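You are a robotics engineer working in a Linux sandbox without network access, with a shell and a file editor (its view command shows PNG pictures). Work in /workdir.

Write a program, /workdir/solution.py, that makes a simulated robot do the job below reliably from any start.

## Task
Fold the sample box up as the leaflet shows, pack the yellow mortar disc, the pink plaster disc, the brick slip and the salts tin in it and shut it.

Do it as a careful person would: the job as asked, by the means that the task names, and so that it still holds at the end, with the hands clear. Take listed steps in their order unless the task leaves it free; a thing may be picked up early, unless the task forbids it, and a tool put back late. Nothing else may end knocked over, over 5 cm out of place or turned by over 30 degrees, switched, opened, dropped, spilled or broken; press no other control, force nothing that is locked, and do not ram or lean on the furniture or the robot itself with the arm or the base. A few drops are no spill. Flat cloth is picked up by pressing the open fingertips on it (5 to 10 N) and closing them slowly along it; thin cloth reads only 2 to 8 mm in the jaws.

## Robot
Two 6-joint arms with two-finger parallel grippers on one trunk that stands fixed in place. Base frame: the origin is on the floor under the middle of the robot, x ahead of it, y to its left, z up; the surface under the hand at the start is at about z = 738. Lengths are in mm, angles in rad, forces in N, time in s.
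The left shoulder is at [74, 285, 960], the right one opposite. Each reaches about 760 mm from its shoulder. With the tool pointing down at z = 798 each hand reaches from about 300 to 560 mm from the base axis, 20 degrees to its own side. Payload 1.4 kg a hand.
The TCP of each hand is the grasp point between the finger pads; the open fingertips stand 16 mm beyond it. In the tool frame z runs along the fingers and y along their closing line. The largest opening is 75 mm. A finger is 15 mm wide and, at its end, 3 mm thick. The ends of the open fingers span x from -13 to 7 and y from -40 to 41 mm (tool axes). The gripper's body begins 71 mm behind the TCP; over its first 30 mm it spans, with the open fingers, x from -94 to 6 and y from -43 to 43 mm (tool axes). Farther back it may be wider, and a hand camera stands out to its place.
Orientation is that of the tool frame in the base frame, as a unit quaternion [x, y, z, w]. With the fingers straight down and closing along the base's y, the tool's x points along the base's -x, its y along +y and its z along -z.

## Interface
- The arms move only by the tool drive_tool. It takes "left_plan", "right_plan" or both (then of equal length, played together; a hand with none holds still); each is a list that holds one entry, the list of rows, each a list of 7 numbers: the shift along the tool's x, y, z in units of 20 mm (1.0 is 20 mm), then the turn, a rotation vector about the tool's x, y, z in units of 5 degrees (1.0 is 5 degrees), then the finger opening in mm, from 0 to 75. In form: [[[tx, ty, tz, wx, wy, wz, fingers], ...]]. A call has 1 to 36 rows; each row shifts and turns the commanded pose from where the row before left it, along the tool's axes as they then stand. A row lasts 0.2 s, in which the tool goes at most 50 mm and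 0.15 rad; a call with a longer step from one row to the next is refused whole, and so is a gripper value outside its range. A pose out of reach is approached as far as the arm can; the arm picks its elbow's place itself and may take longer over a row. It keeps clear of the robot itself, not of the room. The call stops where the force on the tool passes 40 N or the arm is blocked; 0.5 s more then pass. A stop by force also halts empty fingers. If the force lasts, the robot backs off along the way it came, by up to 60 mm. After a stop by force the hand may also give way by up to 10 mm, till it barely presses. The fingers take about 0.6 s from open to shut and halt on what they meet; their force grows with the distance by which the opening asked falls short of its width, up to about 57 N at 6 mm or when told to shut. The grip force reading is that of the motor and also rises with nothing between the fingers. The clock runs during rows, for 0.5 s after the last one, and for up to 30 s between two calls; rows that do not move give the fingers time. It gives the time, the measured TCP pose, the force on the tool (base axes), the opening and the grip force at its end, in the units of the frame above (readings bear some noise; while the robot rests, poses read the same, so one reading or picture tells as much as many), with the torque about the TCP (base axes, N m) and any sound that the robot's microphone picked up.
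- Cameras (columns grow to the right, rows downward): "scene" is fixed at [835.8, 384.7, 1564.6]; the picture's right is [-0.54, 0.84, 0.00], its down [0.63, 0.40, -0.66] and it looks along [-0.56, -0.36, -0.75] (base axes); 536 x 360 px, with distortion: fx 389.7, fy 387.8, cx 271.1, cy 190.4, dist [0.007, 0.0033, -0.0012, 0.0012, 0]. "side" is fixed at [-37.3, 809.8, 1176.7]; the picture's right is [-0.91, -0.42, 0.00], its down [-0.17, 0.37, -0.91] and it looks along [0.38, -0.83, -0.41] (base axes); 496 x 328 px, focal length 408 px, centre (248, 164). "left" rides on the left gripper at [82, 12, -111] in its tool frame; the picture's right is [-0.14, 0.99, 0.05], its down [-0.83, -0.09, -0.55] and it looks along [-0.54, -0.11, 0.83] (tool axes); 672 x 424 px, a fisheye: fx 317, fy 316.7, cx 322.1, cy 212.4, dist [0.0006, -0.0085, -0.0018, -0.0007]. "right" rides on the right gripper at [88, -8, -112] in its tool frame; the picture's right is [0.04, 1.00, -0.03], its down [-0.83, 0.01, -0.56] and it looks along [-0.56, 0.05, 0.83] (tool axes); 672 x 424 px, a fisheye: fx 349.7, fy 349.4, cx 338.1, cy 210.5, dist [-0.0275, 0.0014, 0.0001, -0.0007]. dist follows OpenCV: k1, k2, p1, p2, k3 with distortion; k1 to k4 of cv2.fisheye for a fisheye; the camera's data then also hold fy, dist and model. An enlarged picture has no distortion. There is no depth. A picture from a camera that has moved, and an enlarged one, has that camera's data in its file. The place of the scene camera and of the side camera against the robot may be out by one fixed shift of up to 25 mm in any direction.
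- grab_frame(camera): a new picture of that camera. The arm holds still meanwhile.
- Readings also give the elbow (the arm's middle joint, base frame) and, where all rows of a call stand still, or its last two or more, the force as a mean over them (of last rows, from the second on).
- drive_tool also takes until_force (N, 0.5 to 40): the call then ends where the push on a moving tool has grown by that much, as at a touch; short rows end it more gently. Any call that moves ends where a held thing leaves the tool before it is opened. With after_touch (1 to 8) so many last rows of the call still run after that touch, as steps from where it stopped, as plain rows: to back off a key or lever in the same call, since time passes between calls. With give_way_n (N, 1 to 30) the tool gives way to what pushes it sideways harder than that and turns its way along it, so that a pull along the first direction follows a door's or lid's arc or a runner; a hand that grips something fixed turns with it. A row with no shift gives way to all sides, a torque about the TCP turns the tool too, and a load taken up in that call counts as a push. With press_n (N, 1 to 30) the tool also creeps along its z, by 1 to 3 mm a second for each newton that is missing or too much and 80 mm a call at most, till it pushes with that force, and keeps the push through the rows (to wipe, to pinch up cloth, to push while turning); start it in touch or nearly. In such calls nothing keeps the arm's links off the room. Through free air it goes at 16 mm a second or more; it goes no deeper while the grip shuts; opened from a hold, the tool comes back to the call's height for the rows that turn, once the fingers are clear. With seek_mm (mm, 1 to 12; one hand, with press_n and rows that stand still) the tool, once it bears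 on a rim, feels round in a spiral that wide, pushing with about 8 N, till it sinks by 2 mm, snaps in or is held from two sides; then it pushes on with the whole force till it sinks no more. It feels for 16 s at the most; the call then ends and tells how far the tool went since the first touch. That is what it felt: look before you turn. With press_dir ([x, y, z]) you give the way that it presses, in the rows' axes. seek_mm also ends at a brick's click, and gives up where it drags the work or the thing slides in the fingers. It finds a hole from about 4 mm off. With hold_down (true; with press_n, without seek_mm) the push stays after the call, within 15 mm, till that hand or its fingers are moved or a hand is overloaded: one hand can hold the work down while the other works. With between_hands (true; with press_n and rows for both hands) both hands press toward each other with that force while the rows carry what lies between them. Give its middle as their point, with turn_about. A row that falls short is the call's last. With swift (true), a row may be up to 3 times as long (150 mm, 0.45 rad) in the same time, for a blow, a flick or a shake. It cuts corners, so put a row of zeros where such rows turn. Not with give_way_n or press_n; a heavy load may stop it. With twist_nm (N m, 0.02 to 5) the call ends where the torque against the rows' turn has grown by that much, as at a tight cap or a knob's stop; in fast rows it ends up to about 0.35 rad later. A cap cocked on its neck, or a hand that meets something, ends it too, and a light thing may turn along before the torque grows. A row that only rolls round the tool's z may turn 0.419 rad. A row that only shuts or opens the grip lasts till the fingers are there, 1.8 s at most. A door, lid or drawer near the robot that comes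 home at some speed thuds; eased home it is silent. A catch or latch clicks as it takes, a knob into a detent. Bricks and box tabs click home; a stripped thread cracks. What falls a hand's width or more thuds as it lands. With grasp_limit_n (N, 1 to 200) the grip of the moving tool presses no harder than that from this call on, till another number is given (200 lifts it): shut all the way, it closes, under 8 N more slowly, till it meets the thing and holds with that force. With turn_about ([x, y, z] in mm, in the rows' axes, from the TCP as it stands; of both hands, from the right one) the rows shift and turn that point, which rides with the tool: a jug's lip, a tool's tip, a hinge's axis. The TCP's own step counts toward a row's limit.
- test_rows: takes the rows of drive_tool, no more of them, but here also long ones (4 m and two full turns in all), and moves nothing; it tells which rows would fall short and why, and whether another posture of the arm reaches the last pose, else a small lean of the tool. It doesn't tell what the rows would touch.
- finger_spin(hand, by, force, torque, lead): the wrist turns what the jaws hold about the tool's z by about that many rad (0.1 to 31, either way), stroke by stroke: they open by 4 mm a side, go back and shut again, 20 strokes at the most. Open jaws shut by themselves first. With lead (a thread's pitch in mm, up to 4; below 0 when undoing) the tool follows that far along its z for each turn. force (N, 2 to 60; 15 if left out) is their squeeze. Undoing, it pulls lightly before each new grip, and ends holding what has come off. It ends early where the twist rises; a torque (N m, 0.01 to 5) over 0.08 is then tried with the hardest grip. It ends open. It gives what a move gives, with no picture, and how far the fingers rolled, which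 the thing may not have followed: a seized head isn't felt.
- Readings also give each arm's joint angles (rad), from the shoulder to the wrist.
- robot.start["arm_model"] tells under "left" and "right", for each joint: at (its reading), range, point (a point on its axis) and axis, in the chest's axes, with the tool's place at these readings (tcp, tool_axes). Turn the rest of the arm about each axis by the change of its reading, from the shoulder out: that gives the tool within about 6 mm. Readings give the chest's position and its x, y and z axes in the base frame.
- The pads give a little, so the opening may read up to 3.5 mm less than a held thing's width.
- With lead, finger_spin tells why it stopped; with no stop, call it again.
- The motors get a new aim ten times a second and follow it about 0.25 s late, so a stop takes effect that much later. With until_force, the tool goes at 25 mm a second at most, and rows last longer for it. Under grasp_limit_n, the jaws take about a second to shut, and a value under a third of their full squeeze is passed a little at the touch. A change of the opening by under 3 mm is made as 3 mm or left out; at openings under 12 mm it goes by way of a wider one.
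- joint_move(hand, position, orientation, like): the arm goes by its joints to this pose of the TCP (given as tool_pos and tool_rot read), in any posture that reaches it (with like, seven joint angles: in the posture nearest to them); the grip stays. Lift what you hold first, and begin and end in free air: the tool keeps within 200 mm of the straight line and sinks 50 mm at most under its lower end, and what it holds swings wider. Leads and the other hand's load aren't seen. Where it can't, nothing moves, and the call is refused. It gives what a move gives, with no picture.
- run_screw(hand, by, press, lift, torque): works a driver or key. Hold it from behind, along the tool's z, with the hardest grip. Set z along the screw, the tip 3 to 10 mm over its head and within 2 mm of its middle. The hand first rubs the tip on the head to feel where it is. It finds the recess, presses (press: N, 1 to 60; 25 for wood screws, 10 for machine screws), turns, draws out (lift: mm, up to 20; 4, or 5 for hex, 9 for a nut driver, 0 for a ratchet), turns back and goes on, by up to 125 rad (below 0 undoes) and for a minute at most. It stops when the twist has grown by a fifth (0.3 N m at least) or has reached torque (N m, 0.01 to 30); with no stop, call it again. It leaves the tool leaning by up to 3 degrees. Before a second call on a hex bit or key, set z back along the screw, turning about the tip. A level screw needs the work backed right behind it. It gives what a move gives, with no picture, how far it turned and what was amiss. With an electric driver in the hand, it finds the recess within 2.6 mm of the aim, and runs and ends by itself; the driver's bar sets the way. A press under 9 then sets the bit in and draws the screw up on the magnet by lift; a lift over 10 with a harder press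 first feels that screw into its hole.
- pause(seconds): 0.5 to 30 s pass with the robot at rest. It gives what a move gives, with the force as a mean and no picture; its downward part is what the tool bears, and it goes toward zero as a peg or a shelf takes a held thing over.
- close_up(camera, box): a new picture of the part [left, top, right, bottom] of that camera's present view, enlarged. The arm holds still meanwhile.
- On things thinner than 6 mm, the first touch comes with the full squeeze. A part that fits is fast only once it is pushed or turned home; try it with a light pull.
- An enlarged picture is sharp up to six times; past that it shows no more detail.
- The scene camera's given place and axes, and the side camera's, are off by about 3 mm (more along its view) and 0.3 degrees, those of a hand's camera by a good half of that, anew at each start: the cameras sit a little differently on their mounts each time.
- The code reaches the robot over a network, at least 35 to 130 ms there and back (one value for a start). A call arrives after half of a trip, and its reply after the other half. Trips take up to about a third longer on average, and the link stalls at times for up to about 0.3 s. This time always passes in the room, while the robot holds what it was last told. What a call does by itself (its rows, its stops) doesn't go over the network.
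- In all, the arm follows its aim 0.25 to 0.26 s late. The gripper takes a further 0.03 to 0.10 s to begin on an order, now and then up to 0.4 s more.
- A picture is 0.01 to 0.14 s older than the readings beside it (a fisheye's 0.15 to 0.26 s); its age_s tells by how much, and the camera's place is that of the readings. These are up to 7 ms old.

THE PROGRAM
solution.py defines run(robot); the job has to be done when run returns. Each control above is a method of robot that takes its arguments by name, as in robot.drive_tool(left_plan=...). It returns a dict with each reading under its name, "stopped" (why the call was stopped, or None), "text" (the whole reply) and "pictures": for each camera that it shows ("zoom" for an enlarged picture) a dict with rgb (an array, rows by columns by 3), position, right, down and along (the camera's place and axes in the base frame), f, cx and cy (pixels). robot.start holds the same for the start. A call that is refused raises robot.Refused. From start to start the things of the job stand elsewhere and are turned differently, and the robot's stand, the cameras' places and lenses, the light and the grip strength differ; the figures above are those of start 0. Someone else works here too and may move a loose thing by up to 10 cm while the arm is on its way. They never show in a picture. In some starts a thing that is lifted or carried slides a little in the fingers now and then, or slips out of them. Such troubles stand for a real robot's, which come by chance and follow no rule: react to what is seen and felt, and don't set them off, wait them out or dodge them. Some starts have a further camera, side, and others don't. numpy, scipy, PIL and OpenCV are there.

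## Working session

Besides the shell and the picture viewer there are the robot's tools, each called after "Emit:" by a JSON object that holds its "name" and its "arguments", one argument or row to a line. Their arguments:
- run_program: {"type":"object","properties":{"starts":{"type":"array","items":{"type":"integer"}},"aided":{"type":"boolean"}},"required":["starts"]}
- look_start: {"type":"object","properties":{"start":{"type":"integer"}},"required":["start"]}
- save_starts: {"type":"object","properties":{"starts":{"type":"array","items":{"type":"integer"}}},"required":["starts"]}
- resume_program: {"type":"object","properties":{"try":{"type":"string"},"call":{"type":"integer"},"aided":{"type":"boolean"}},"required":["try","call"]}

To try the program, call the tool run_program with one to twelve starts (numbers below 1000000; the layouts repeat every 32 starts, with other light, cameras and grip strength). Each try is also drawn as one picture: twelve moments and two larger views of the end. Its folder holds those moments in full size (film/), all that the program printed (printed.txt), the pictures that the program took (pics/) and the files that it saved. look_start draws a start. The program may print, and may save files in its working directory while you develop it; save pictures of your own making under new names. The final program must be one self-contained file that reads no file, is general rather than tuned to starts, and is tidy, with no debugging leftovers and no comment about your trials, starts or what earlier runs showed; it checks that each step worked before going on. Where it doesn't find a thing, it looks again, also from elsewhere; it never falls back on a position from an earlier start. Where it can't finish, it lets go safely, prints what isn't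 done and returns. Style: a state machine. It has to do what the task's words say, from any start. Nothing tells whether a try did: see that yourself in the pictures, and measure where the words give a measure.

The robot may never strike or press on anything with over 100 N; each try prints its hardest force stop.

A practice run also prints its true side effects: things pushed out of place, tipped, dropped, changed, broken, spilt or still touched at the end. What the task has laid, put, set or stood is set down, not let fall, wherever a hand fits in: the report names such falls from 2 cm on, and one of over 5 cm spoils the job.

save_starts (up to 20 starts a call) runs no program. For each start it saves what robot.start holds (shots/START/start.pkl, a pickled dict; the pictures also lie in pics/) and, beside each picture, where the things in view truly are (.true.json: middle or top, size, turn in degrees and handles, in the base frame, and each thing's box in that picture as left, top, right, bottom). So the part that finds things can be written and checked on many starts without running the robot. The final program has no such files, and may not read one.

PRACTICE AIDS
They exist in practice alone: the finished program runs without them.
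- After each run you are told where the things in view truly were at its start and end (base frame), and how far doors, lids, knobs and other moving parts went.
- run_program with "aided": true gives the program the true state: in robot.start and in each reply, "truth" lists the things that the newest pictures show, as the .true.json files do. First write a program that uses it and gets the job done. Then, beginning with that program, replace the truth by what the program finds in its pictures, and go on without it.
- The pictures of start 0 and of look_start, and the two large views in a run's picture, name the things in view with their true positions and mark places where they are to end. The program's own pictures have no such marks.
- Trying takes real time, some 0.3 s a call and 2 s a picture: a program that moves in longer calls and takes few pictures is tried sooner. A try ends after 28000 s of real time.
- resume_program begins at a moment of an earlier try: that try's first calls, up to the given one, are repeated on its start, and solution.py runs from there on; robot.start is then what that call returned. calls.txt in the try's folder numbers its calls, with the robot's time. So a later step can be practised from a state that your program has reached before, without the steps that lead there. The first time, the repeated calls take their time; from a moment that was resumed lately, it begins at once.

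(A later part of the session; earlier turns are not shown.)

```bash
cd /workdir && cat src/i_carry.py src/j_fold.py
```

```text
# --------------------------------------------------------------------------
# Moving the samples
# --------------------------------------------------------------------------

Grip = namedtuple("Grip", "worth hand pose opening")
GRASP = (-2.0, 0.0, 9.0)


class Carrier(Watcher):
    """Takes the samples from place to place."""

    def grips(self, name):
        """The ways to take a sample by its sides, the best first."""
        sample = self.samples[name]
        if sample.radius:
            sides = [(azimuth, 2 * sample.radius) for azimuth in range(-180, 180, 15)]
        else:
            sides = [(yaw_of(sample.pose) + 90 * k, 2 * sample.half[1 - k % 2]) for k in range(4)]
        grips = []
        for tilt in (-20, -10, 0, 10, 20, 30, 38, 46):
            height = 3.5 + 7 * np.cos(np.radians(tilt)) + 9 * np.sin(np.radians(abs(tilt)))
            for azimuth, width in sides:
                pose = at(apply(sample.pose, (0, 0, height - SAMPLE_HEIGHT)), tool(azimuth, tilt), GRASP)
                opening = min(75, width + 18)
                for hand, arm in self.arms.items():
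                    q, margin = arm.reach(np.array([pose, tr(0, 0, 45) @ pose]))
                    if margin.min() > 0 and opening > width + 7:
                        worth = min(margin.min(), self.clearance(hand, q, opening, alone=True, fingers=6).min(), AMPLE)
                        if worth > 0:
                            grips.append(Grip(worth - abs(tilt) / 20 - 2 * (width > 58), hand, pose, opening))
        return sorted(grips, key=lambda grip: -grip.worth)

    def carrying_way(self, sample, grip, goal):
        """Tool poses that take a sample from its grip to the goal, no higher than is needed; None if there are none."""
        arm = self.arms[grip.hand]
        change = inv(grip.pose) @ goal
        count = int(max(norm(change[:3, 3]) / 12, norm(turn_of(change)) / 5)) + 2
        level = between(grip.pose, goal, np.linspace(0, 1, count), GRASP)
        heights = np.array([16, 36, self.box.H + 14])
        poses = np.array([tr(0, 0, z) @ level for z in heights])
        q, margin = arm.reach(poses)
        rim = apply(poses[:, :, None] @ inv(grip.pose), sample.foot())
        free = ((self.clearance(grip.hand, q, grip.opening - 14, alone=True) > 3) & (margin > 0)
                & (self.distance(rim).min(-1) > np.minimum(10, 3 * np.minimum(range(count), range(count)[::-1]) - 2)))
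        steps = np.pad(free.argmax(0), 2, mode="edge")
        steps = np.max([steps[k:k + count] for k in range(5)], 0)
        return poses[steps, range(count)] if free[steps, range(count)].all() else None

    def plan_carry(self, name, places, costs):
        """The best grip on a sample that takes it to one of the places: the grip, the way and the tool's last pose."""
        sample, options = self.samples[name], []
        grips = self.grips(name)
        with self.without(name):
            for grip in grips:
                goals = places @ inv(sample.pose) @ grip.pose
                arm = self.arms[grip.hand]
                q, margin = arm.reach(goals)
                worth = np.where(margin > 1, np.minimum(margin, AMPLE), -99) - costs - abs(q[:, 5] - arm.reach(grip.pose)[0][5]) / 200
                best = np.argsort(-worth)[:min(50, (margin > 1).sum())]
                gaps = self.clearance(grip.hand, q[best], grip.opening - 8, alone=True, fingers=6)
                worth = np.where(gaps > 0, grip.worth + worth[best] + np.minimum(gaps, AMPLE), -99)
                options += [(worth[k], grip, goals[best[k]]) for k in np.argsort(-worth)[:3] if gaps[k] > 0]
            for _, grip, goal in sorted(options, key=lambda option: -option[0])[:80]:
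                way = self.carrying_way(sample, grip, goal)
                if way is not None:
                    return grip, way, goal
        return None

    def carry(self, name, places, costs):
        """Set a sample down at one of the places. Tells whether the hands found a way to do that."""
        for _ in range(4):
            plan = self.plan_carry(name, places, costs)
            if not plan:
                return False
            grip, way, goal = plan
            self.travel(OTHER[grip.hand], rest_pose(OTHER[grip.hand]))
            self.travel(grip.hand, tr(0, 0, 45) @ grip.pose, 75)
            before = self.samples[name]
            seen = self.samples_in(self.look([grip.hand]), [name], before.pose[:3, 3], 25).get(name)
            if not seen:
                self.seek(name)
                continue
            self.samples[name] = seen
            turn = wrap(yaw_of(seen.pose) - yaw_of(before.pose), 180)
            if norm(seen.pose[:3, 3] - before.pose[:3, 3]) < 4 and abs(turn) < 7:
                self.transfer(name, grip, way, goal)
                return True
        raise Trouble(f"the {name} doesn't keep its place")

    def transfer(self, name, grip, way, goal):
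        hand, arm, sample, to_box = grip.hand, self.arms[grip.hand], self.samples[name], inv(self.box.pose)
        self.move({hand: [Way(to_box @ tr(0, 0, z) @ grip.pose, grip.opening) for z in (22, 0)]}, step=10, hold=1)
        self.move({hand: [Way(to_box @ grip.pose, 0)]}, hold=4, grasp_limit_n=18)
        if arm.gap < 32:
            raise Trouble(f"the fingers missed the {name}")
        try:
            self.move({hand: [Way(to_box @ T, 0) for T in way]}, step=14, point=GRASP)
            self.move({hand: [Way(to_box @ goal, 0), Way(to_box @ goal, 0, down(2))]}, step=8, hold=1)
        finally:
            pose = arm.pose() @ inv(grip.pose) @ sample.pose
            self.samples[name] = sample._replace(pose=tr(*pose[:2, 3], sample.pose[2, 3]) @ rz(yaw_of(pose)))
        if arm.gap < 32:
            raise Trouble(f"the {name} slipped out of the fingers")
        self.move({hand: [Way(to_box @ goal, min(75, arm.gap + 11))]}, hold=2, grasp_limit_n=200)
        self.rise(hand)

    def set_aside(self, name, X, radii):
        """Put a sample where it is easy to take, near the table's right edge and clear of the given balls."""
        sample = self.samples[name]
        spots = level_grid(np.arange(180, 640, 25), np.arange(-700, 300, 25), sample.pose[2, 3]).reshape(-1, 3)
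        spots = spots[(self.table.inside(spots) > 55) & (self.table.room(spots) > 80)]
        gaps = [other.distance(spots) - 60 for key, other in self.samples.items() if key != name]
        distance, k = KDTree(X).query(spots, 4)
        spots = spots[np.min(gaps + [(distance - radii[k]).min(1) - 60], 0) > 0]
        costs = ((spots[:, :2] @ self.table.edges[1, :2] - self.table.edges[1, 2]) / 40
                 + abs(norm(spots[:, :2] - ROOT["right"][:2, 3], axis=1) - 350) / 100
                 + norm(spots - sample.pose[:3, 3], axis=1) / 300)
        turns = range(-90, 91, 30)
        places = np.array([tr(*spot) @ rz(yaw_of(sample.pose) + turn) for spot in spots for turn in turns])
        return self.carry(name, places, np.repeat(costs, len(turns)))

    def draw_near(self, name):
        """Slide a sample that the fingers can't take towards a shoulder, with a fingertip on its top."""
        top, options = self.samples[name].pose[:3, 3], []
        for hand, arm in self.arms.items():
            out = top - arm.root[:3, 3]
            bearing = np.degrees(np.arctan2(out[1], out[0]))
            for turn, length, tilt, roll in product((0, -25, 25, -50, 50, -80, 80), (70, 40), range(0, 66, 8), (0, 90, -90)):
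                shift = apply(rz(bearing + turn), (-length, 0, 0))
                start = at(top + 10 * shift / length, tool(bearing, tilt, roll))
                poses = np.array([tr(0, 0, 35) @ start, start, tr(*shift) @ start, tr(*shift + (0, 0, 35)) @ start])
                q, margin = arm.reach(poses)
                if margin.min() > 0:
                    foot = self.samples[name].foot() + shift + (0, 0, 3)
                    with self.without(name):
                        gap = min(self.clearance(hand, q, 0.0, alone=True).min(), self.distance(foot).min() + 3)
                    options.append((min(margin.min(), gap, AMPLE) + length / 30 - abs(turn) / 30 - tilt / 50, hand, poses, shift))
        if not options:
            raise Trouble(f"the {name} is out of reach")
        _, hand, poses, shift = max(options, key=lambda option: option[0])
        self.arrive({hand: Way(poses[0], 0)})
        _, start, end, above = inv(self.box.pose) @ poses
        pull = down(5) + 2.5 * (shift / norm(shift)) @ self.box.pose[:3, :3]
        self.move({hand: [Way(start, 0), Way(start, 0, down(5)), Way(start, 0, pull), Way(end, 0, pull), Way(end), Way(above)]}, step=8)
        self.seek(name)

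    def footprint(self, goal):
        """Balls that cover the table where the box lies, and where it passes on its way to the goal."""
        poses = between(self.box.pose, goal, np.linspace(0, 1, 12), PIVOT)
        X = apply(poses[:, None], self.box.shadow()).reshape(-1, 3)
        return X, np.full(len(X), 5.0)

    def make_room(self, *sweeps):
        """Set aside the samples that lie in the sweeps. Tells whether there were any."""
        X, radii = (np.concatenate(part) for part in zip(*sweeps))
        names = [name for name, sample in self.samples.items()
                 if not self.is_packed(name) and (sample.distance(X) - radii).min() < 8]
        if names and not any([self.set_aside(name, X, radii) for name in names]):
            self.draw_near(names[0])
        return bool(names)

    def berths(self, name):
        """Places for a sample near the box's corners, clear of where wings and flap come down, and their costs."""
        box, sample, places, costs = self.box, self.samples[name], [], []
        for yaw in range(0, 360, 15 if sample.radius else 90):
            reach = sample.radius + (sample.half if yaw % 180 == 0 else sample.half[::-1])
            for sx, sy, ix, iy in product((-1, 1), (-1, 1), (0, 6), (0, 6)):
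                middle = np.array([sx, sy]) * ((box.a - 19 - ix, box.b - 20 - iy) - reach) + (0, 5)
                place = box.pose @ tr(*middle, HALF + SAMPLE_HEIGHT) @ rz(yaw)
                foot = sample._replace(pose=place).foot()
                gap = min([other.distance(foot).min() for key, other in self.samples.items() if key != name], default=99)
                if gap > 2:
                    places.append(place)
                    costs.append((ix + iy) / 8 - 0.3 * (sx + sy) + max(0, 8 - gap) / 3 + (reach[1] > reach[0]))
        return np.array(places), np.array(costs)


# --------------------------------------------------------------------------
# Folding
# --------------------------------------------------------------------------

# The share of a finger's way by which flat card follows it.
FOLLOWING = 0.7


class Folder(Carrier):
    """Carries out the steps on the card."""

    def take_up(self, step):
        """Bring the box to where a step can be done and both hands to where it begins; gives the plan."""
        for moves in range(12):
            plan = self.plan(step, content=moves > 0)
            if plan.pose is not self.box.pose:
                self.drag(plan)
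            elif not self.make_room(plan.work.sweep, plan.hold.sweep, self.footprint(plan.pose)):
                self.begin(plan)
                return plan
        raise Trouble("the box doesn't come to lie where the hands can work on it")

    def begin(self, plan):
        self.arrive({pick.hand: Way(self.box.pose @ pick.first.pose, pick.first.opening) for pick in (plan.work, plan.hold)})
        self.glance()

    def drag(self, later):
        """Slide the box to the place of a later plan, in as many goes as that takes."""
        for _ in range(8):
            left = inv(self.box.pose) @ later.pose
            if norm(left[:3, 3]) < 7 and (abs(yaw_of(left)) < 4 or not self.box.walls()):
                return
            for share in (1, 0.7, 0.45, 0.25):
                shift = between(np.eye(4), left, [share], PIVOT)[0] if self.box.walls() else tr(*share * left[:3, 3])
                pull = shift if self.box.walls() else tr(*shift[:3, 3] / FOLLOWING)
                step = drag_step(self.box, pull)
                plan = self.plan_at(step, self.fits(step, 2), self.box.pose)
                if plan:
                    break
            else:
                raise Trouble("the hands can't slide the box")
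            if not self.make_room(plan.work.sweep, later.work.sweep, later.hold.sweep, self.footprint(later.pose)):
                self.slide(plan, pull, shift)

    def slide(self, plan, pull, shift):
        hand, pose = plan.work.hand, plan.work.how
        self.begin(plan)
        self.take_hold(plan.work, 15)
        force = np.zeros(3) if self.box.walls() else down(15) + 6 * pull[:3, 3] / norm(pull[:3, 3])
        self.move({hand: [Way(T @ pose, 0, force) for T in between(np.eye(4), pull, np.linspace(0, 1, 6), PIVOT)]
                   + [Way(pull @ pose, 0, force * (0, 0, 0.5))]}, step=8)
        self.move({hand: [Way(pull @ pose, min(plan.work.first.opening, 30))]}, hold=2)
        self.rise(hand)
        self.place_box(self.box.pose @ shift)
        self.observe(self.box.walls(), 30)

    def take_hold(self, hold, force=PRESS):
        """Pinch a wall with open fingers, or press the card down with shut ones."""
        if hold.first.opening:
            self.move({hold.hand: [Way(hold.how, 40), Way(hold.how, 0)]}, hold=2, grasp_limit_n=200)
        else:
            self.move({hold.hand: [Way(tr(0, 0, 10) @ hold.how, 0), Way(hold.how), Way(hold.how, 0, down(force))]})
        if norm(self.where(hold.hand) - apply(hold.how, TIP)) > 12:
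            raise Trouble(f"the {hold.hand} hand didn't get to its hold")

    def leave_hold(self, hold):
        self.move({hold.hand: [Way(hold.how, min(hold.first.opening, 30))]}, hold=2)
        self.move({hold.hand: [Way(hold.first.pose)]})

    def pinch_up(self, hand, flange):
        """Lift a flat panel's edge: squeeze the panel against the finger that stands beside its crease, and tilt the hand.

        Where the edge slips off the finger, the crease has given a little, and the next go is easier.
        """
        arm, place, wide = self.arms[hand], flange.straddle, flange.wide
        stand, tip = place(wide, -2.5), finger(flange.side, 25)
        for _ in range(4):
            self.move({hand: [Way(place(wide, -2.5, 8), wide), Way(stand), Way(stand, wide, down(5)), Way(stand, wide, down(PRESS))]},
                      point=tip, grasp_limit_n=200)
            self.move({hand: [Way(place(flange.span, -2.8), 0, down(PRESS))]}, rows=3, hold=3, point=tip, grasp_limit_n=16)
            tilt = 0
            for tilts, squeeze in (((-3, -3, -3, -3, -2, -1, 0, 2, 4, 6), 16), ((8, 10, 12, 13), 20), ((15, 18, 24, 35), 25)):
                if arm.gap > 30:
                    ways = [Way(place(arm.gap - (t - tilt) / 6, t), 0, flange.press(t)) for t in tilts]
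                    self.move({hand: ways}, step=6, hold=2, point=finger(flange.side, arm.gap - 15), loose=True, grasp_limit_n=squeeze)
                    tilt = tilts[-1]
            lifted = tilt > 20 and arm.gap > 20
            self.move({hand: [Way(place(arm.gap, tilt), 0, down(14)), Way(place(75, tilt), 75, down(3)), Way(place(75, tilt / 2, 6))]},
                      point=finger(flange.side, 60), loose=True, grasp_limit_n=14)
            self.move({hand: [Way(place(75, 0, 8))]}, grasp_limit_n=200)
            if not tilt:
                raise Trouble("the finger missed the card's edge")
            if lifted:
                return
        raise Trouble("the card's edge keeps slipping off the finger")

    def swing_over(self, hand, flange, angle, goal):
        """Catch a raised panel with the outer finger and feel it round its crease, to the goal or as far as it goes."""
        width, hook, push = flange.width, flange.hook, 3
        x, _, z = np.maximum(apply(ry(angle), (-width, 0, 0)) + down(14), (-width, 0, -1))
        self.move({hand: [flange.hook_at((-width - 8, 0, z + 9)), flange.hook_at((-width - 8, 0, z), down(2 * (z < 1))),
                          flange.hook_at((x, 0, z), (4 if angle < 30 else 1, 0, 0))]}, step=8, point=hook, grasp_limit_n=200)
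        for _ in range(30):
            x, _, z = apply(inv(flange.crease), self.where(hand, hook))
            flank = 10 if x < -1 else 0
            before, angle = angle, 180 - np.degrees(np.arctan2(z + flank, x))
            if angle > before + 50:
                raise Trouble("the finger lost the panel")
            if angle > goal - 4 or push >= 19:
                return angle
            stalled = angle < before + 5
            push = min(19, push + 4 * stalled) if angle > 125 else np.clip(push + 2 * stalled - 0.5, 3, 11)
            inward = (push + 4) / np.tan(np.radians(np.clip(angle + 25, 45, 90)))
            place = apply(ry(min(angle + 18, goal + 3)), (-width if flank else 10 - width, 0, 0)) + down(flank)
            force = apply(ry(angle + np.interp(angle, (100, 130), (5, -5))), (inward, 0, push))
            self.move({hand: [flange.hook_at(place, force)]}, step=6, point=hook)
        raise Trouble("the panel doesn't fold over")

    def fold_flange(self, name, goal):
        """Fold a side or a wing right over and hold it there, so that it springs back to upright."""
        plan = self.take_up(flange_step(self.box, name))
        hand, flange, angle = plan.work.hand, plan.work.how, self.box.angles[name]
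        self.take_hold(plan.hold)
        if angle < 11:
            self.pinch_up(hand, flange)
        else:
            self.move({hand: [flange.hook_at((-flange.width - 8, 0, 65))]})
        angle = self.swing_over(hand, flange, max(angle, 14), goal)
        self.box.angles[name] = 92
        self.call("pause", seconds=8)
        self.move({hand: [flange.push(angle), flange.push(125), flange.push(100), flange.hook_at((-15, 0, 45)),
                          flange.hook_at((-15, 0, 75))]}, point=flange.hook)
        self.leave_hold(plan.hold)

    def fold_ear(self, name, furthest):
        plan = self.take_up(ear_step(self.box, name))
        hand, ear, start = plan.work.hand, plan.work.how, self.box.angles[name] - 15
        self.take_hold(plan.hold)
        first = ear.push(start, gap=6)
        self.move({hand: [Way(raised(first.pose, self.box.H + 20), 0), first]}, grasp_limit_n=200)
        self.move({hand: [ear.push(angle, 1) for angle in np.arange(start + 15, furthest - 10, 15)] + [ear.push(furthest, 3)]},
                  step=12, hold=10)
        last, self.box.angles[name] = ear.push(65), 92
        self.move({hand: [ear.push(angle) for angle in np.linspace(furthest, 65, 5)] + [Way(raised(last.pose, self.box.H + 20))]})
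        self.leave_hold(plan.hold)

    def roll_front(self):
        """Raise the front wall, roll the inner wall over the ears and press its tabs home. Tells whether they clicked."""
        plan = self.take_up(front_step(self.box))
        hand, front, box = plan.work.hand, plan.work.how, self.box
        hook, H = front.flange.hook, box.H
        self.take_hold(plan.hold)
        if box.angles["front"] < 15:
            self.pinch_up(hand, front.flange)
            self.move({hand: [front.hook_at((0, -box.end - 4, 0)), front.hook_at((0, 6 - box.end, -2)),
                              front.hook_at((0, 2 - box.end, -2), (0, 4, 0))]}, step=4, point=hook)
            for wall, roll in ((5, 20), (15, 32), (30, 32), (50, 30), (65, 25)):
                self.move({hand: [front.lift(wall, roll)]}, step=6, point=hook)
            self.move({hand: [front.hook_at(front.place(*p)) for p in ((1.25, 1.52), (2.05, 1.07), (2.3, 1.8))]}, step=15, point=hook)
        self.move({hand: [front.push_at(front.place(2.3, 1.95)), front.push_at(front.place(2.2, 0.8))]}, point=front.pusher)
        self.move({hand: [front.push_at(front.place(*p)) for p in ((1.43, 0.86), (0.9, 1.34), (0.05, 1.62))]}, step=10, point=front.pusher)
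        self.move({hand: [front.roll(angle) for angle in range(15, 91, 15)]
                   + [front.push_at((0, H - 14 - box.b, z), lean, (0, 1, 0)) for z, lean in ((H - 15, 8), (23, 0))]},
                  step=5, hold=1, point=front.pusher)
        for opening, z, force in ((H - 20, 18, 5), (H - 24, 11, 6), (H - 32, 10, 3), (0, 10, 0)):
            self.move({hand: [front.astride(opening, z, force)]}, rows=3, hold=1, loose=True)
        self.heard = ""
        if self.arms[hand].gap < 12:
            for _ in range(3):
                self.move({hand: [front.astride(0, 10)._replace(opening=16)] * 3 + [front.astride(0, 22)._replace(opening=16)]}, hold=1)
                self.move({hand: [front.astride(0, 22)]}, hold=5, grasp_limit_n=24)
                for squeeze in (24, 21, 18, 15, 12, 9):
                    self.move({hand: [front.astride(0, 20, 33)]}, hold=2, grasp_limit_n=squeeze)
                    if self.heard.count("click") > 1 or self.where(hand)[2] < 7:
                        break
                self.move({hand: [front.astride(0, 12)]})
                if self.heard.count("click") > 1:
                    break
        self.move({hand: [front.astride(0, 12)._replace(opening=55)]}, hold=2, grasp_limit_n=200)
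        self.rise(hand)
        self.leave_hold(plan.hold)
        return self.heard.count("click") > 1

    def crease_back(self):
        """Take the lid by its flap, swing it up so that the back wall's crease breaks in, and fold the flap."""
        plan = self.take_up(back_step(self.box))
        hand, lid = plan.work.hand, plan.work.how
        self.take_hold(plan.hold)
        if self.box.angles["flap"] < 10:
            self.pinch_up(hand, lid.flange)
        self.move({hand: [Way(plan.work.first.pose)]})
        self.travel(hand, self.box.pose @ lid.approach(60).pose, 25)
        self.move({hand: [lid.approach(14), lid.pinch(0, 28)._replace(opening=25)]}, step=12)
        self.move({hand: [lid.pinch(0, 34)]}, hold=4, grasp_limit_n=25)
        self.move({hand: [lid.swing(back) for back in np.linspace(0, lid.highest, 10)]}, step=12, hold=10)
        self.move({hand: [lid.swing(back) for back in np.linspace(lid.highest, 0, 10)]}, step=15)
        self.move({hand: [lid.pinch(0, flap) for flap in (45, 60, 80, 100, 120)]}, hold=2)
        self.move({hand: [lid.pinch(0, 90), lid.pinch(0, 65), lid.pinch(0, 65)._replace(opening=30)]}, hold=3, grasp_limit_n=200)
        self.move({hand: [lid.pinch(0, 65, 110)._replace(opening=30)]})
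        self.leave_hold(plan.hold)

    def shut_lid(self):
        """Swing the lid over while the right hand first holds the box and then guides the flap in."""
        plan = self.take_up(shut_step(self.box))
        lid, box = plan.work.how, self.box
        self.take_hold(plan.hold)
        self.move({"left": [lid.behind(12)]}, grasp_limit_n=200)
        self.move({"left": [lid.carry(back) for back in (7, 15, 30, 45, 60, 70)]}, step=12)
        for angles in ((75, 0, 0.35), (92, 0, 0.3), (92, 10, 0.48), (92, 20, 0.63), (90, 8, 0.65)):
            self.move({"left": [lid.push(*angles)]}, step=12)
        self.leave_hold(plan.hold)
        self.move({"right": [Way(tr(0, -70, 0) @ plan.hold.first.pose), stop_at(box, -60, 20), stop_at(box, -20, -14),
                             stop_at(box, -4, -14)]})
        self.move({"left": [lid.push(92, angle, 0.65) for angle in (20, 35, 50, 66)]}, step=12)
        self.move({"right": [stop_at(box, -30, -10), stop_at(box, -55, 10), stop_at(box, -45, 45)]})
        self.move({"right": [stop_at(box, -10, 36), stop_at(box, 3, 32, (0, 2, 1)), stop_at(box, 14, 30, (0, 4, 2))]}, step=6, hold=2)
        for angle, z, force in ((68, 28, 2), (72, 22, 3), (76, 18, 4), (80, 18, 5), (82, 18, 6)):
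            self.move({"left": [lid.push(91, angle, 0.65, (0, -2, -force))], "right": [stop_at(box, 13, z, (0, 2.5, 1.5))]}, step=5)
        self.move({"right": [stop_at(box, -40, 25), stop_at(box, -70, 40)]})
        self.move({"left": [lid.push(91, 90, 0.65, (0, -2, -6)), lid.push(92, 90, 0.65, (0, -2, -12))]}, step=6, hold=3)
        self.rise("left")
```

Emit:
{"name": "run_program", "arguments": {
  "starts": [0,1,2,3,4,6],
  "aided": true
}}

```text
start 0: the program ran to its end; ended at 1217 s after 572 calls; force stops 0; side effects: none; picture: runs/069_start0/film.png
truly, at the start (base frame, mm): sample box middle [411.0, 42.0, 740.0], turned 15.0 degrees; yellow mortar disc middle [455.0, -254.0, 747.0], turned 60.0 degrees; sample box inside top [411.0, 44.0, 741.0], turned 15.0 degrees; pink plaster disc middle [247.0, -174.0, 747.0], turned -177.0 degrees; brick slip middle [371.0, -262.0, 747.0], turned 89.0 degrees; salts tin middle [307.0, -386.0, 748.0], turned 97.0 degrees; sample box left side middle [290.0, 10.0, 740.0], turned to 0.0 degrees (shut 90.0, open 0.0); sample box left back ear middle [261.0, 122.0, 740.0], turned to 0.0 degrees (shut 90.0, open 0.0); sample box left front ear middle [319.0, -101.0, 740.0], turned to -0.0 degrees (shut 90.0, open 0.0); sample box back wall middle [381.0, 156.0, 740.0], turned to -0.0 degrees (shut 90.0, open 0.0); sample box front wall middle [441.0, -71.0, 740.0], turned to -0.0 degrees (shut 90.0, open 0.0); sample box left lid wing middle [241.0, 239.0, 740.0], turned to 0.0 degrees (shut 90.0, open 0.0); sample box wall top middle [449.0, -102.0, 740.0], turned to -0.0 degrees (shut 90.0, open 0.0); sample box inner wall middle [457.0, -132.0, 740.0], turned to -0.0 degrees (shut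 90.0, open 0.0); sample box lid middle [353.0, 264.0, 740.0], turned to 0.0 degrees (shut 90.0, open 0.0); sample box right side middle [533.0, 74.0, 740.0], turned to 0.0 degrees (shut 90.0, open 0.0)
truly, at the end (base frame, mm): sample box middle [476.0, -90.0, 740.0], turned 7.0 degrees; sample box inside top [476.0, -88.0, 741.0], turned 7.0 degrees; sample box wall top middle [486.0, -175.0, 796.0], turned to 80.2 degrees (shut 90.0, open 0.0); sample box left side middle [379.0, -102.0, 768.0], turned to 89.6 degrees (shut 90.0, open 0.0); sample box left lid wing middle [386.0, -97.0, 774.0], turned to 97.7 degrees (shut 90.0, open 0.0); sample box front wall middle [487.0, -179.0, 768.0], turned to 89.6 degrees (shut 90.0, open 0.0); sample box lid flap middle [485.0, -167.0, 772.0], turned to 87.8 degrees (shut 90.0, open 0.0); sample box inner wall middle [486.0, -172.0, 769.0], turned to 98.9 degrees (shut 90.0, open 0.0); sample box lid middle [475.0, -83.0, 796.0], turned to 92.0 degrees (shut 90.0, open 0.0); sample box left back ear middle [398.0, -13.0, 768.0], turned to 89.5 degrees (shut 90.0, open 0.0); sample box back wall middle [465.0, 0.0, 768.0], turned to 88.0 degrees (shut 90.0, open 0.0); sample box right lid wing middle [565.0, -76.0, 774.0], turned to 96.2 degrees (shut 90.0, open 0.0); sample box right side middle [572.0, -78.0, 768.0], turned to 91.3 degrees (shut 90.0, open 0.0); sample box right back ear middle [533.0, 2.0, 767.0], turned to 93.2 degrees (shut 90.0, open 0.0); leaflet middle [691.0, 144.0, 871.0], turned -79.0 degrees
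truly, parts that move: sample box left side turns from 90 (shut) to 0 (open) degrees: 0 at the start, 0 to 159.2 on the way, 89.6 at the end; sample box left back ear turns from 90 (shut) to 0 (open) degrees: 0 at the start, -72.8 to 159.5 on the way, 89.5 at the end; sample box left front ear turns from 90 (shut) to 0 (open) degrees: -0 at the start, -67.1 to 171.9 on the way, 89.6 at the end; sample box back wall turns from 90 (shut) to 0 (open) degrees: -0 at the start, -0.2 to 90.5 on the way, 88 at the end; sample box front wall turns from 90 (shut) to 0 (open) degrees: -0 at the start, -0.1 to 90.6 on the way, 89.6 at the end; sample box left lid wing turns from 90 (shut) to 0 (open) degrees: 0 at the start, 0 to 164.1 on the way, 97.7 at the end; sample box wall top turns from 90 (shut) to 0 (open) degrees: -0 at the start, -0.4 to 97.9 on the way, 80.2 at the end; sample box inner wall turns from 90 (shut) to 0 (open) degrees: -0 at the start, -0 to 110.3 on the way, 98.9 at the end
572 done real=1134 {'cing the box': 2, 'packing': 4}

start 1: the program ran to its end; ended at 1249 s after 621 calls; force stops 0; side effects: none; picture: runs/069_start1/film.png
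truly, at the start (base frame, mm): sample box middle [336.0, 193.0, 741.0], turned 17.0 degrees; yellow mortar disc middle [358.0, -335.0, 749.0], turned 167.0 degrees; sample box inside top [336.0, 194.0, 743.0], turned 17.0 degrees; pink plaster disc middle [448.0, -155.0, 749.0], turned -20.0 degrees; brick slip middle [455.0, 5.0, 752.0], turned 9.0 degrees; salts tin middle [271.0, -141.0, 750.0], turned -53.0 degrees; sample box front wall middle [372.0, 76.0, 741.0], turned to -0.0 degrees (shut 90.0, open 0.0); sample box left front ear middle [260.0, 46.0, 742.0], turned to -0.0 degrees (shut 90.0, open 0.0); sample box wall top middle [381.0, 47.0, 741.0], turned to -0.0 degrees (shut 90.0, open 0.0); sample box inner wall middle [390.0, 18.0, 741.0], turned to -0.0 degrees (shut 90.0, open 0.0); sample box left side middle [225.0, 158.0, 742.0], turned to -0.0 degrees (shut 90.0, open 0.0); sample box right front ear middle [482.0, 114.0, 741.0], turned to 0.0 degrees (shut 90.0, open 0.0); sample box right side middle [447.0, 227.0, 741.0], turned to 0.0 degrees (shut 90.0, open 0.0); sample box back wall middle [300.0, 309.0, 741.0], turned to 0.0 degrees (shut 90.0, open 0.0); sample box left back ear middle [190.0, 273.0, 742.0], turned to -0.0 degrees (shut 90.0, open 0.0); sample box right back ear middle [412.0, 341.0, 741.0], turned to 0.0 degrees (shut 90.0, open 0.0)
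truly, at the end (base frame, mm): sample box middle [430.0, -187.0, 741.0], turned -1.0 degrees; pink plaster disc middle [387.0, -225.0, 752.0], turned -22.0 degrees; salts tin middle [468.0, -133.0, 753.0], turned -87.0 degrees; sample box wall top middle [428.0, -278.0, 797.0], turned to 81.1 degrees (shut 90.0, open 0.0); sample box left lid wing middle [349.0, -182.0, 773.0], turned to 97.2 degrees (shut 90.0, open 0.0); sample box left side middle [342.0, -185.0, 769.0], turned to 90.4 degrees (shut 90.0, open 0.0); sample box inner wall middle [428.0, -274.0, 770.0], turned to 98.1 degrees (shut 90.0, open 0.0); sample box lid flap middle [428.0, -270.0, 771.0], turned to 87.0 degrees (shut 90.0, open 0.0); sample box front wall middle [428.0, -282.0, 769.0], turned to 89.6 degrees (shut 90.0, open 0.0); sample box lid middle [430.0, -181.0, 795.0], turned to 92.9 degrees (shut 90.0, open 0.0); sample box left back ear middle [373.0, -97.0, 769.0], turned to 92.6 degrees (shut 90.0, open 0.0); sample box right lid wing middle [511.0, -186.0, 774.0], turned to 99.8 degrees (shut 90.0, open 0.0); sample box back wall middle [432.0, -92.0, 769.0], turned to 88.0 degrees (shut 90.0, open 0.0); sample box right side middle [518.0, -189.0, 769.0], turned to 91.4 degrees (shut 90.0, open 0.0); sample box right back ear middle [491.0, -100.0, 768.0], turned to 93.4 degrees (shut 90.0, open 0.0); leaflet middle [634.0, 353.0, 873.0], turned -89.0 degrees
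truly, parts that move: sample box front wall turns from 90 (shut) to 0 (open) degrees: -0 at the start, -0.1 to 90.6 on the way, 89.6 at the end; sample box left front ear turns from 90 (shut) to 0 (open) degrees: -0 at the start, -42.8 to 172 on the way, 89.6 at the end; sample box wall top turns from 90 (shut) to 0 (open) degrees: -0 at the start, -0.1 to 97.6 on the way, 81.1 at the end; sample box inner wall turns from 90 (shut) to 0 (open) degrees: -0 at the start, -0 to 110.8 on the way, 98.1 at the end; sample box left side turns from 90 (shut) to 0 (open) degrees: -0 at the start, -0 to 152.3 on the way, 90.4 at the end; sample box right front ear turns from 90 (shut) to 0 (open) degrees: 0 at the start, -78.4 to 172 on the way, 89.6 at the end; sample box right side turns from 90 (shut) to 0 (open) degrees: 0 at the start, 0 to 161 on the way, 91.4 at the end; sample box back wall turns from 90 (shut) to 0 (open) degrees: 0 at the start, -0.1 to 90.6 on the way, 88 at the end
621 done real=1147 {'cing the box': 2, 'packing': 4}

start 2: the program ran to its end; ended at 1265 s after 615 calls; force stops 0; side effects: none; picture: runs/069_start2/film.png
truly, at the start (base frame, mm): sample box middle [398.0, 148.0, 740.0], turned -1.0 degrees; yellow mortar disc middle [419.0, -169.0, 747.0], turned 104.0 degrees; sample box inside top [398.0, 149.0, 741.0], turned -1.0 degrees; pink plaster disc middle [603.0, -43.0, 747.0], turned 130.0 degrees; brick slip middle [482.0, -92.0, 747.0], turned -38.0 degrees; salts tin middle [546.0, -139.0, 748.0], turned -129.0 degrees; sample box left side middle [280.0, 149.0, 740.0], turned to 0.0 degrees (shut 90.0, open 0.0); sample box left front ear middle [279.0, 29.0, 740.0], turned to -0.0 degrees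 (shut 90.0, open 0.0); sample box front wall middle [397.0, 26.0, 740.0], turned to -0.0 degrees (shut 90.0, open 0.0); sample box wall top middle [397.0, -3.0, 740.0], turned to -0.0 degrees (shut 90.0, open 0.0); sample box inner wall middle [397.0, -31.0, 740.0], turned to -0.0 degrees (shut 90.0, open 0.0); sample box left back ear middle [281.0, 270.0, 740.0], turned to 0.0 degrees (shut 90.0, open 0.0); sample box back wall middle [400.0, 269.0, 740.0], turned to -0.0 degrees (shut 90.0, open 0.0); sample box right side middle [517.0, 147.0, 740.0], turned to 0.0 degrees (shut 90.0, open 0.0); sample box right front ear middle [516.0, 26.0, 740.0], turned to -0.0 degrees (shut 90.0, open 0.0); sample box right back ear middle [518.0, 267.0, 740.0], turned to 0.0 degrees (shut 90.0, open 0.0)
truly, at the end (base frame, mm): sample box middle [435.0, -119.0, 740.0], turned -3.0 degrees; yellow mortar disc middle [383.0, -158.0, 750.0], turned 102.0 degrees; sample box inside top [435.0, -117.0, 741.0], turned -3.0 degrees; pink plaster disc middle [387.0, -58.0, 750.0], turned 159.0 degrees; brick slip middle [474.0, -167.0, 750.0], turned -3.0 degrees; salts tin middle [481.0, -62.0, 751.0], turned -119.0 degrees; sample box wall top middle [430.0, -211.0, 792.0], turned to 79.9 degrees (shut 90.0, open 0.0); sample box front wall middle [430.0, -214.0, 766.0], turned to 89.6 degrees (shut 90.0, open 0.0); sample box inner wall middle [431.0, -207.0, 767.0], turned to 99.2 degrees (shut 90.0, open 0.0); sample box left side middle [343.0, -114.0, 766.0], turned to 90.1 degrees (shut 90.0, open 0.0); sample box lid flap middle [439.0, -49.0, 970.0], turned to 36.0 degrees (shut 90.0, open 0.0); sample box left lid wing middle [356.0, -28.0, 867.0], turned to 101.7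 degrees (shut 90.0, open 0.0); sample box lid middle [441.0, -12.0, 868.0], turned to 51.1 degrees (shut 90.0, open 0.0); sample box left back ear middle [376.0, -23.0, 765.0], turned to 88.7 degrees (shut 90.0, open 0.0); sample box right side middle [527.0, -124.0, 766.0], turned to 91.5 degrees (shut 90.0, open 0.0); sample box right lid wing middle [524.0, -37.0, 867.0], turned to 100.5 degrees (shut 90.0, open 0.0)
truly, parts that move: sample box left side turns from 90 (shut) to 0 (open) degrees: 0 at the start, 0 to 160.8 on the way, 90.1 at the end; sample box left front ear turns from 90 (shut) to 0 (open) degrees: -0 at the start, -78.4 to 172 on the way, 89.6 at the end; sample box front wall turns from 90 (shut) to 0 (open) degrees: -0 at the start, -0.1 to 90.6 on the way, 89.6 at the end; sample box wall top turns from 90 (shut) to 0 (open) degrees: -0 at the start, -0.3 to 97.8 on the way, 79.9 at the end; sample box inner wall turns from 90 (shut) to 0 (open) degrees: -0 at the start, -0 to 112.8 on the way, 99.2 at the end; sample box left back ear turns from 90 (shut) to 0 (open) degrees: 0 at the start, -78.4 to 172 on the way, 88.7 at the end; sample box back wall turns from 90 (shut) to 0 (open) degrees: -0 at the start, -0.3 to 90.6 on the way, 51.8 at the end; sample box right side turns from 90 (shut) to 0 (open) degrees: 0 at the start, 0 to 160.2 on the way, 91.5 at the end
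wings: the box isn't where it was
615 done real=1202 {'ng the wingR': 2, 'packing': 4}

start 3: the program ran to its end; ended at 926 s after 476 calls; force stops 2, the hardest at 42 N; side effects: none; picture: runs/069_start3/film.png
truly, at the start (base frame, mm): sample box middle [276.0, 236.0, 734.0], turned 19.0 degrees; yellow mortar disc middle [409.0, -129.0, 742.0], turned 162.0 degrees; sample box inside top [276.0, 238.0, 736.0], turned 19.0 degrees; pink plaster disc middle [309.0, -147.0, 742.0], turned -144.0 degrees; brick slip middle [426.0, 38.0, 743.0], turned -173.0 degrees; salts tin middle [481.0, -83.0, 742.0], turned 80.0 degrees; sample box front wall middle [315.0, 121.0, 734.0], turned to -0.0 degrees (shut 90.0, open 0.0); sample box inner wall middle [333.0, 68.0, 734.0], turned to 0.0 degrees (shut 90.0, open 0.0); sample box wall top middle [324.0, 94.0, 734.0], turned to -0.0 degrees (shut 90.0, open 0.0); sample box left front ear middle [197.0, 79.0, 734.0], turned to -0.0 degrees (shut 90.0, open 0.0); sample box right front ear middle [434.0, 159.0, 734.0], turned to -0.0 degrees (shut 90.0, open 0.0); sample box left side middle [158.0, 196.0, 734.0], turned to 0.0 degrees (shut 90.0, open 0.0); sample box right side middle [395.0, 276.0, 734.0], turned to 0.0 degrees (shut 90.0, open 0.0); sample box back wall middle [237.0, 351.0, 734.0], turned to -0.0 degrees (shut 90.0, open 0.0); sample box left back ear middle [119.0, 310.0, 734.0], turned to 0.0 degrees (shut 90.0, open 0.0); sample box right back ear middle [356.0, 390.0, 734.0], turned to 0.0 degrees (shut 90.0, open 0.0)
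truly, at the end (base frame, mm): sample box middle [436.0, -1.0, 734.0], turned 10.0 degrees; yellow mortar disc middle [405.0, -327.0, 742.0], turned 132.0 degrees; sample box inside top [435.0, 1.0, 736.0], turned 10.0 degrees; pink plaster disc middle [507.0, -306.0, 742.0], turned -174.0 degrees; brick slip middle [328.0, -276.0, 743.0], turned 157.0 degrees; salts tin middle [578.0, -256.0, 742.0], turned 49.0 degrees; sample box left side middle [338.0, -18.0, 759.0], turned to 91.7 degrees (shut 90.0, open 0.0); sample box left front ear middle [383.0, -102.0, 758.0], turned to 95.7 degrees (shut 90.0, open 0.0); sample box inner wall middle [459.0, -135.0, 774.0], turned to 48.8 degrees (shut 90.0, open 0.0); sample box left back ear middle [349.0, 76.0, 758.0], turned to 94.7 degrees (shut 90.0, open 0.0); sample box lid middle [394.0, 233.0, 734.0], turned to -0.0 degrees (shut 90.0, open 0.0); sample box front wall middle [457.0, -119.0, 740.0], turned to 13.0 degrees (shut 90.0, open 0.0); sample box back wall middle [415.0, 119.0, 734.0], turned to 0.0 degrees (shut 90.0, open 0.0); sample box wall top middle [461.0, -144.0, 749.0], turned to 54.4 degrees (shut 90.0, open 0.0); sample box right back ear middle [491.0, 101.0, 758.0], turned to 95.4 degrees (shut 90.0, open 0.0); sample box right front ear middle [520.0, -77.0, 758.0], turned to 95.6 degrees (shut 90.0, open 0.0)
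truly, parts that move: sample box front wall turns from 90 (shut) to 0 (open) degrees: -0 at the start, -0.1 to 90.7 on the way, 13 at the end; sample box inner wall turns from 90 (shut) to 0 (open) degrees: 0 at the start, 0 to 99.5 on the way, 48.8 at the end; sample box wall top turns from 90 (shut) to 0 (open) degrees: -0 at the start, -0.3 to 101.7 on the way, 54.4 at the end; sample box left front ear turns from 90 (shut) to 0 (open) degrees: -0 at the start, -78 to 172 on the way, 95.7 at the end; sample box right front ear turns from 90 (shut) to 0 (open) degrees: -0 at the start, -78.6 to 172 on the way, 95.6 at the end; sample box left side turns from 90 (shut) to 0 (open) degrees: 0 at the start, 0 to 160.6 on the way, 91.7 at the end; sample box right side turns from 90 (shut) to 0 (open) degrees: 0 at the start, 0 to 160.8 on the way, 91.7 at the end; sample box back wall turns from 90 (shut) to 0 (open) degrees: -0 at the start, -0.2 to -0 on the way, 0 at the end
sides: stopped in row 3 (right hand): the force on the tool passed its limit at 41 N (the readings are from after the stop); the commanded pose is now the measured one
front: stopped in row 9 (right hand): the force on the tool passed its limit at 42 N (the readings are from after the stop); the commanded pose is now the measured one
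GiveUp('locking the front wall failed 4 times') ['front:2077', 'attempt:2047']
476 front real=861 {'ng the sideR': 2, 'recovering': 2, 'e front wall': 5}

start 4: the program ran to its end; ended at 1390 s after 664 calls; force stops 0; side effects: none; picture: runs/069_start4/film.png
truly, at the start (base frame, mm): sample box middle [361.0, 325.0, 744.0], turned 9.0 degrees; yellow mortar disc middle [339.0, -103.0, 751.0], turned -129.0 degrees; sample box inside top [361.0, 327.0, 745.0], turned 9.0 degrees; pink plaster disc middle [291.0, 6.0, 751.0], turned -63.0 degrees; brick slip middle [424.0, 38.0, 752.0], turned 138.0 degrees; salts tin middle [431.0, -80.0, 752.0], turned 16.0 degrees; sample box left side middle [247.0, 307.0, 744.0], turned to 0.0 degrees (shut 90.0, open 0.0); sample box left front ear middle [266.0, 193.0, 744.0], turned to -0.0 degrees (shut 90.0, open 0.0); sample box inner wall middle [388.0, 155.0, 744.0], turned to -0.0 degrees (shut 90.0, open 0.0); sample box front wall middle [379.0, 210.0, 744.0], turned to -0.0 degrees (shut 90.0, open 0.0); sample box wall top middle [383.0, 182.0, 744.0], turned to -0.0 degrees (shut 90.0, open 0.0); sample box left back ear middle [230.0, 421.0, 744.0], turned to 0.0 degrees (shut 90.0, open 0.0); sample box back wall middle [343.0, 440.0, 744.0], turned to -0.0 degrees (shut 90.0, open 0.0); sample box right side middle [475.0, 343.0, 744.0], turned to 0.0 degrees (shut 90.0, open 0.0); sample box right front ear middle [492.0, 229.0, 744.0], turned to -0.0 degrees (shut 90.0, open 0.0); sample box right back ear middle [456.0, 457.0, 744.0], turned to 0.0 degrees (shut 90.0, open 0.0)
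truly, at the end (base frame, mm): sample box middle [418.0, -63.0, 744.0], turned 9.0 degrees; yellow mortar disc middle [446.0, -2.0, 754.0], turned -136.0 degrees; sample box inside top [418.0, -61.0, 745.0], turned 9.0 degrees; pink plaster disc middle [376.0, -107.0, 754.0], turned -101.0 degrees; salts tin middle [359.0, -22.0, 755.0], turned 51.0 degrees; sample box wall top middle [432.0, -150.0, 794.0], turned to 79.9 degrees (shut 90.0, open 0.0); sample box front wall middle [433.0, -153.0, 769.0], turned to 89.5 degrees (shut 90.0, open 0.0); sample box inner wall middle [432.0, -146.0, 770.0], turned to 99.2 degrees (shut 90.0, open 0.0); sample box lid flap middle [431.0, -142.0, 766.0], turned to 86.1 degrees (shut 90.0, open 0.0); sample box left side middle [329.0, -77.0, 769.0], turned to 89.6 degrees (shut 90.0, open 0.0); sample box left lid wing middle [337.0, -72.0, 771.0], turned to 101.0 degrees (shut 90.0, open 0.0); sample box lid middle [417.0, -56.0, 790.0], turned to 93.8 degrees (shut 90.0, open 0.0); sample box left back ear middle [343.0, 14.0, 769.0], turned to 90.7 degrees (shut 90.0, open 0.0); sample box back wall middle [404.0, 28.0, 769.0], turned to 88.4 degrees (shut 90.0, open 0.0); leaflet middle [639.0, 378.0, 875.0], turned -76.0 degrees; sample box right lid wing middle [498.0, -46.0, 771.0], turned to 101.5 degrees (shut 90.0, open 0.0)
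truly, parts that move: sample box left side turns from 90 (shut) to 0 (open) degrees: 0 at the start, 0 to 160.9 on the way, 89.6 at the end; sample box left front ear turns from 90 (shut) to 0 (open) degrees: -0 at the start, -78.9 to 172 on the way, 89.6 at the end; sample box inner wall turns from 90 (shut) to 0 (open) degrees: -0 at the start, -0 to 110.7 on the way, 99.2 at the end; sample box front wall turns from 90 (shut) to 0 (open) degrees: -0 at the start, -0.1 to 90.7 on the way, 89.5 at the end; sample box wall top turns from 90 (shut) to 0 (open) degrees: -0 at the start, -0.2 to 97.6 on the way, 79.9 at the end; sample box left back ear turns from 90 (shut) to 0 (open) degrees: 0 at the start, -78.9 to 172 on the way, 90.7 at the end; sample box back wall turns from 90 (shut) to 0 (open) degrees: -0 at the start, -0.2 to 90.7 on the way, 88.4 at the end; sample box right side turns from 90 (shut) to 0 (open) degrees: 0 at the start, 0 to 160.8 on the way, 91.5 at the end
664 done real=1266 {'cing the box': 2, 'packing': 4}

start 6: the program ran to its end; ended at 1426 s after 699 calls; force stops 0; side effects: none; picture: runs/069_start6/film.png
truly, at the start (base frame, mm): sample box middle [354.0, 275.0, 750.0], turned 24.0 degrees; yellow mortar disc middle [336.0, -40.0, 758.0], turned -167.0 degrees; sample box inside top [353.0, 276.0, 751.0], turned 24.0 degrees; pink plaster disc middle [414.0, -32.0, 758.0], turned 123.0 degrees; brick slip middle [274.0, 8.0, 757.0], turned 118.0 degrees; salts tin middle [500.0, -100.0, 758.0], turned 1.0 degrees; sample box left side middle [241.0, 224.0, 750.0], turned to 0.0 degrees (shut 90.0, open 0.0); sample box back wall middle [301.0, 391.0, 750.0], turned to -0.0 degrees (shut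 90.0, open 0.0); sample box left back ear middle [189.0, 339.0, 750.0], turned to 0.0 degrees (shut 90.0, open 0.0); sample box left front ear middle [294.0, 108.0, 750.0], turned to -0.0 degrees (shut 90.0, open 0.0); sample box front wall middle [407.0, 158.0, 750.0], turned to -0.0 degrees (shut 90.0, open 0.0); sample box right side middle [466.0, 325.0, 750.0], turned to 0.0 degrees (shut 90.0, open 0.0); sample box wall top middle [419.0, 130.0, 750.0], turned to -0.0 degrees (shut 90.0, open 0.0); sample box right back ear middle [413.0, 441.0, 750.0], turned to 0.0 degrees (shut 90.0, open 0.0); sample box inner wall middle [431.0, 103.0, 750.0], turned to 0.0 degrees (shut 90.0, open 0.0); sample box right front ear middle [518.0, 210.0, 750.0], turned to -0.0 degrees (shut 90.0, open 0.0)
truly, at the end (base frame, mm): sample box middle [436.0, -91.0, 750.0], turned 11.0 degrees; sample box inside top [435.0, -89.0, 751.0], turned 11.0 degrees; brick slip middle [378.0, -53.0, 760.0], turned 100.0 degrees; salts tin middle [468.0, -21.0, 761.0], turned 23.0 degrees; sample box wall top middle [454.0, -187.0, 804.0], turned to 79.9 degrees (shut 90.0, open 0.0); sample box front wall middle [454.0, -190.0, 777.0], turned to 89.6 degrees (shut 90.0, open 0.0); sample box inner wall middle [453.0, -183.0, 778.0], turned to 99.2 degrees (shut 90.0, open 0.0); sample box left side middle [341.0, -108.0, 777.0], turned to 90.0 degrees (shut 90.0, open 0.0); sample box left lid wing middle [347.0, -103.0, 779.0], turned to 96.2 degrees (shut 90.0, open 0.0); sample box lid flap middle [452.0, -179.0, 775.0], turned to 85.7 degrees (shut 90.0, open 0.0); sample box lid middle [434.0, -84.0, 800.0], turned to 94.1 degrees (shut 90.0, open 0.0); sample box left back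 ear middle [352.0, -7.0, 777.0], turned to 90.1 degrees (shut 90.0, open 0.0); sample box back wall middle [417.0, 10.0, 777.0], turned to 87.8 degrees (shut 90.0, open 0.0); sample box right lid wing middle [521.0, -70.0, 780.0], turned to 103.1 degrees (shut 90.0, open 0.0); sample box right side middle [530.0, -73.0, 777.0], turned to 91.4 degrees (shut 90.0, open 0.0); sample box right back ear middle [483.0, 18.0, 776.0], turned to 90.0 degrees (shut 90.0, open 0.0)
truly, parts that move: sample box left side turns from 90 (shut) to 0 (open) degrees: 0 at the start, 0 to 159.4 on the way, 90 at the end; sample box back wall turns from 90 (shut) to 0 (open) degrees: -0 at the start, -0.2 to 90.6 on the way, 87.8 at the end; sample box left back ear turns from 90 (shut) to 0 (open) degrees: 0 at the start, -67.6 to 172 on the way, 90.1 at the end; sample box left front ear turns from 90 (shut) to 0 (open) degrees: -0 at the start, -74 to 170.4 on the way, 89.6 at the end; sample box front wall turns from 90 (shut) to 0 (open) degrees: -0 at the start, -0.1 to 90.4 on the way, 89.6 at the end; sample box right side turns from 90 (shut) to 0 (open) degrees: 0 at the start, 0 to 160.8 on the way, 91.4 at the end; sample box wall top turns from 90 (shut) to 0 (open) degrees: -0 at the start, -0.5 to 97.3 on the way, 79.9 at the end; sample box right back ear turns from 90 (shut) to 0 (open) degrees: 0 at the start, -78.2 to 170.6 on the way, 90 at the end
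wings: the left hand fell short of its way
wings: the left hand fell short of its way
699 done real=1289 {'ng the wingR': 4, 'recovering': 2, 'packing': 4}
```

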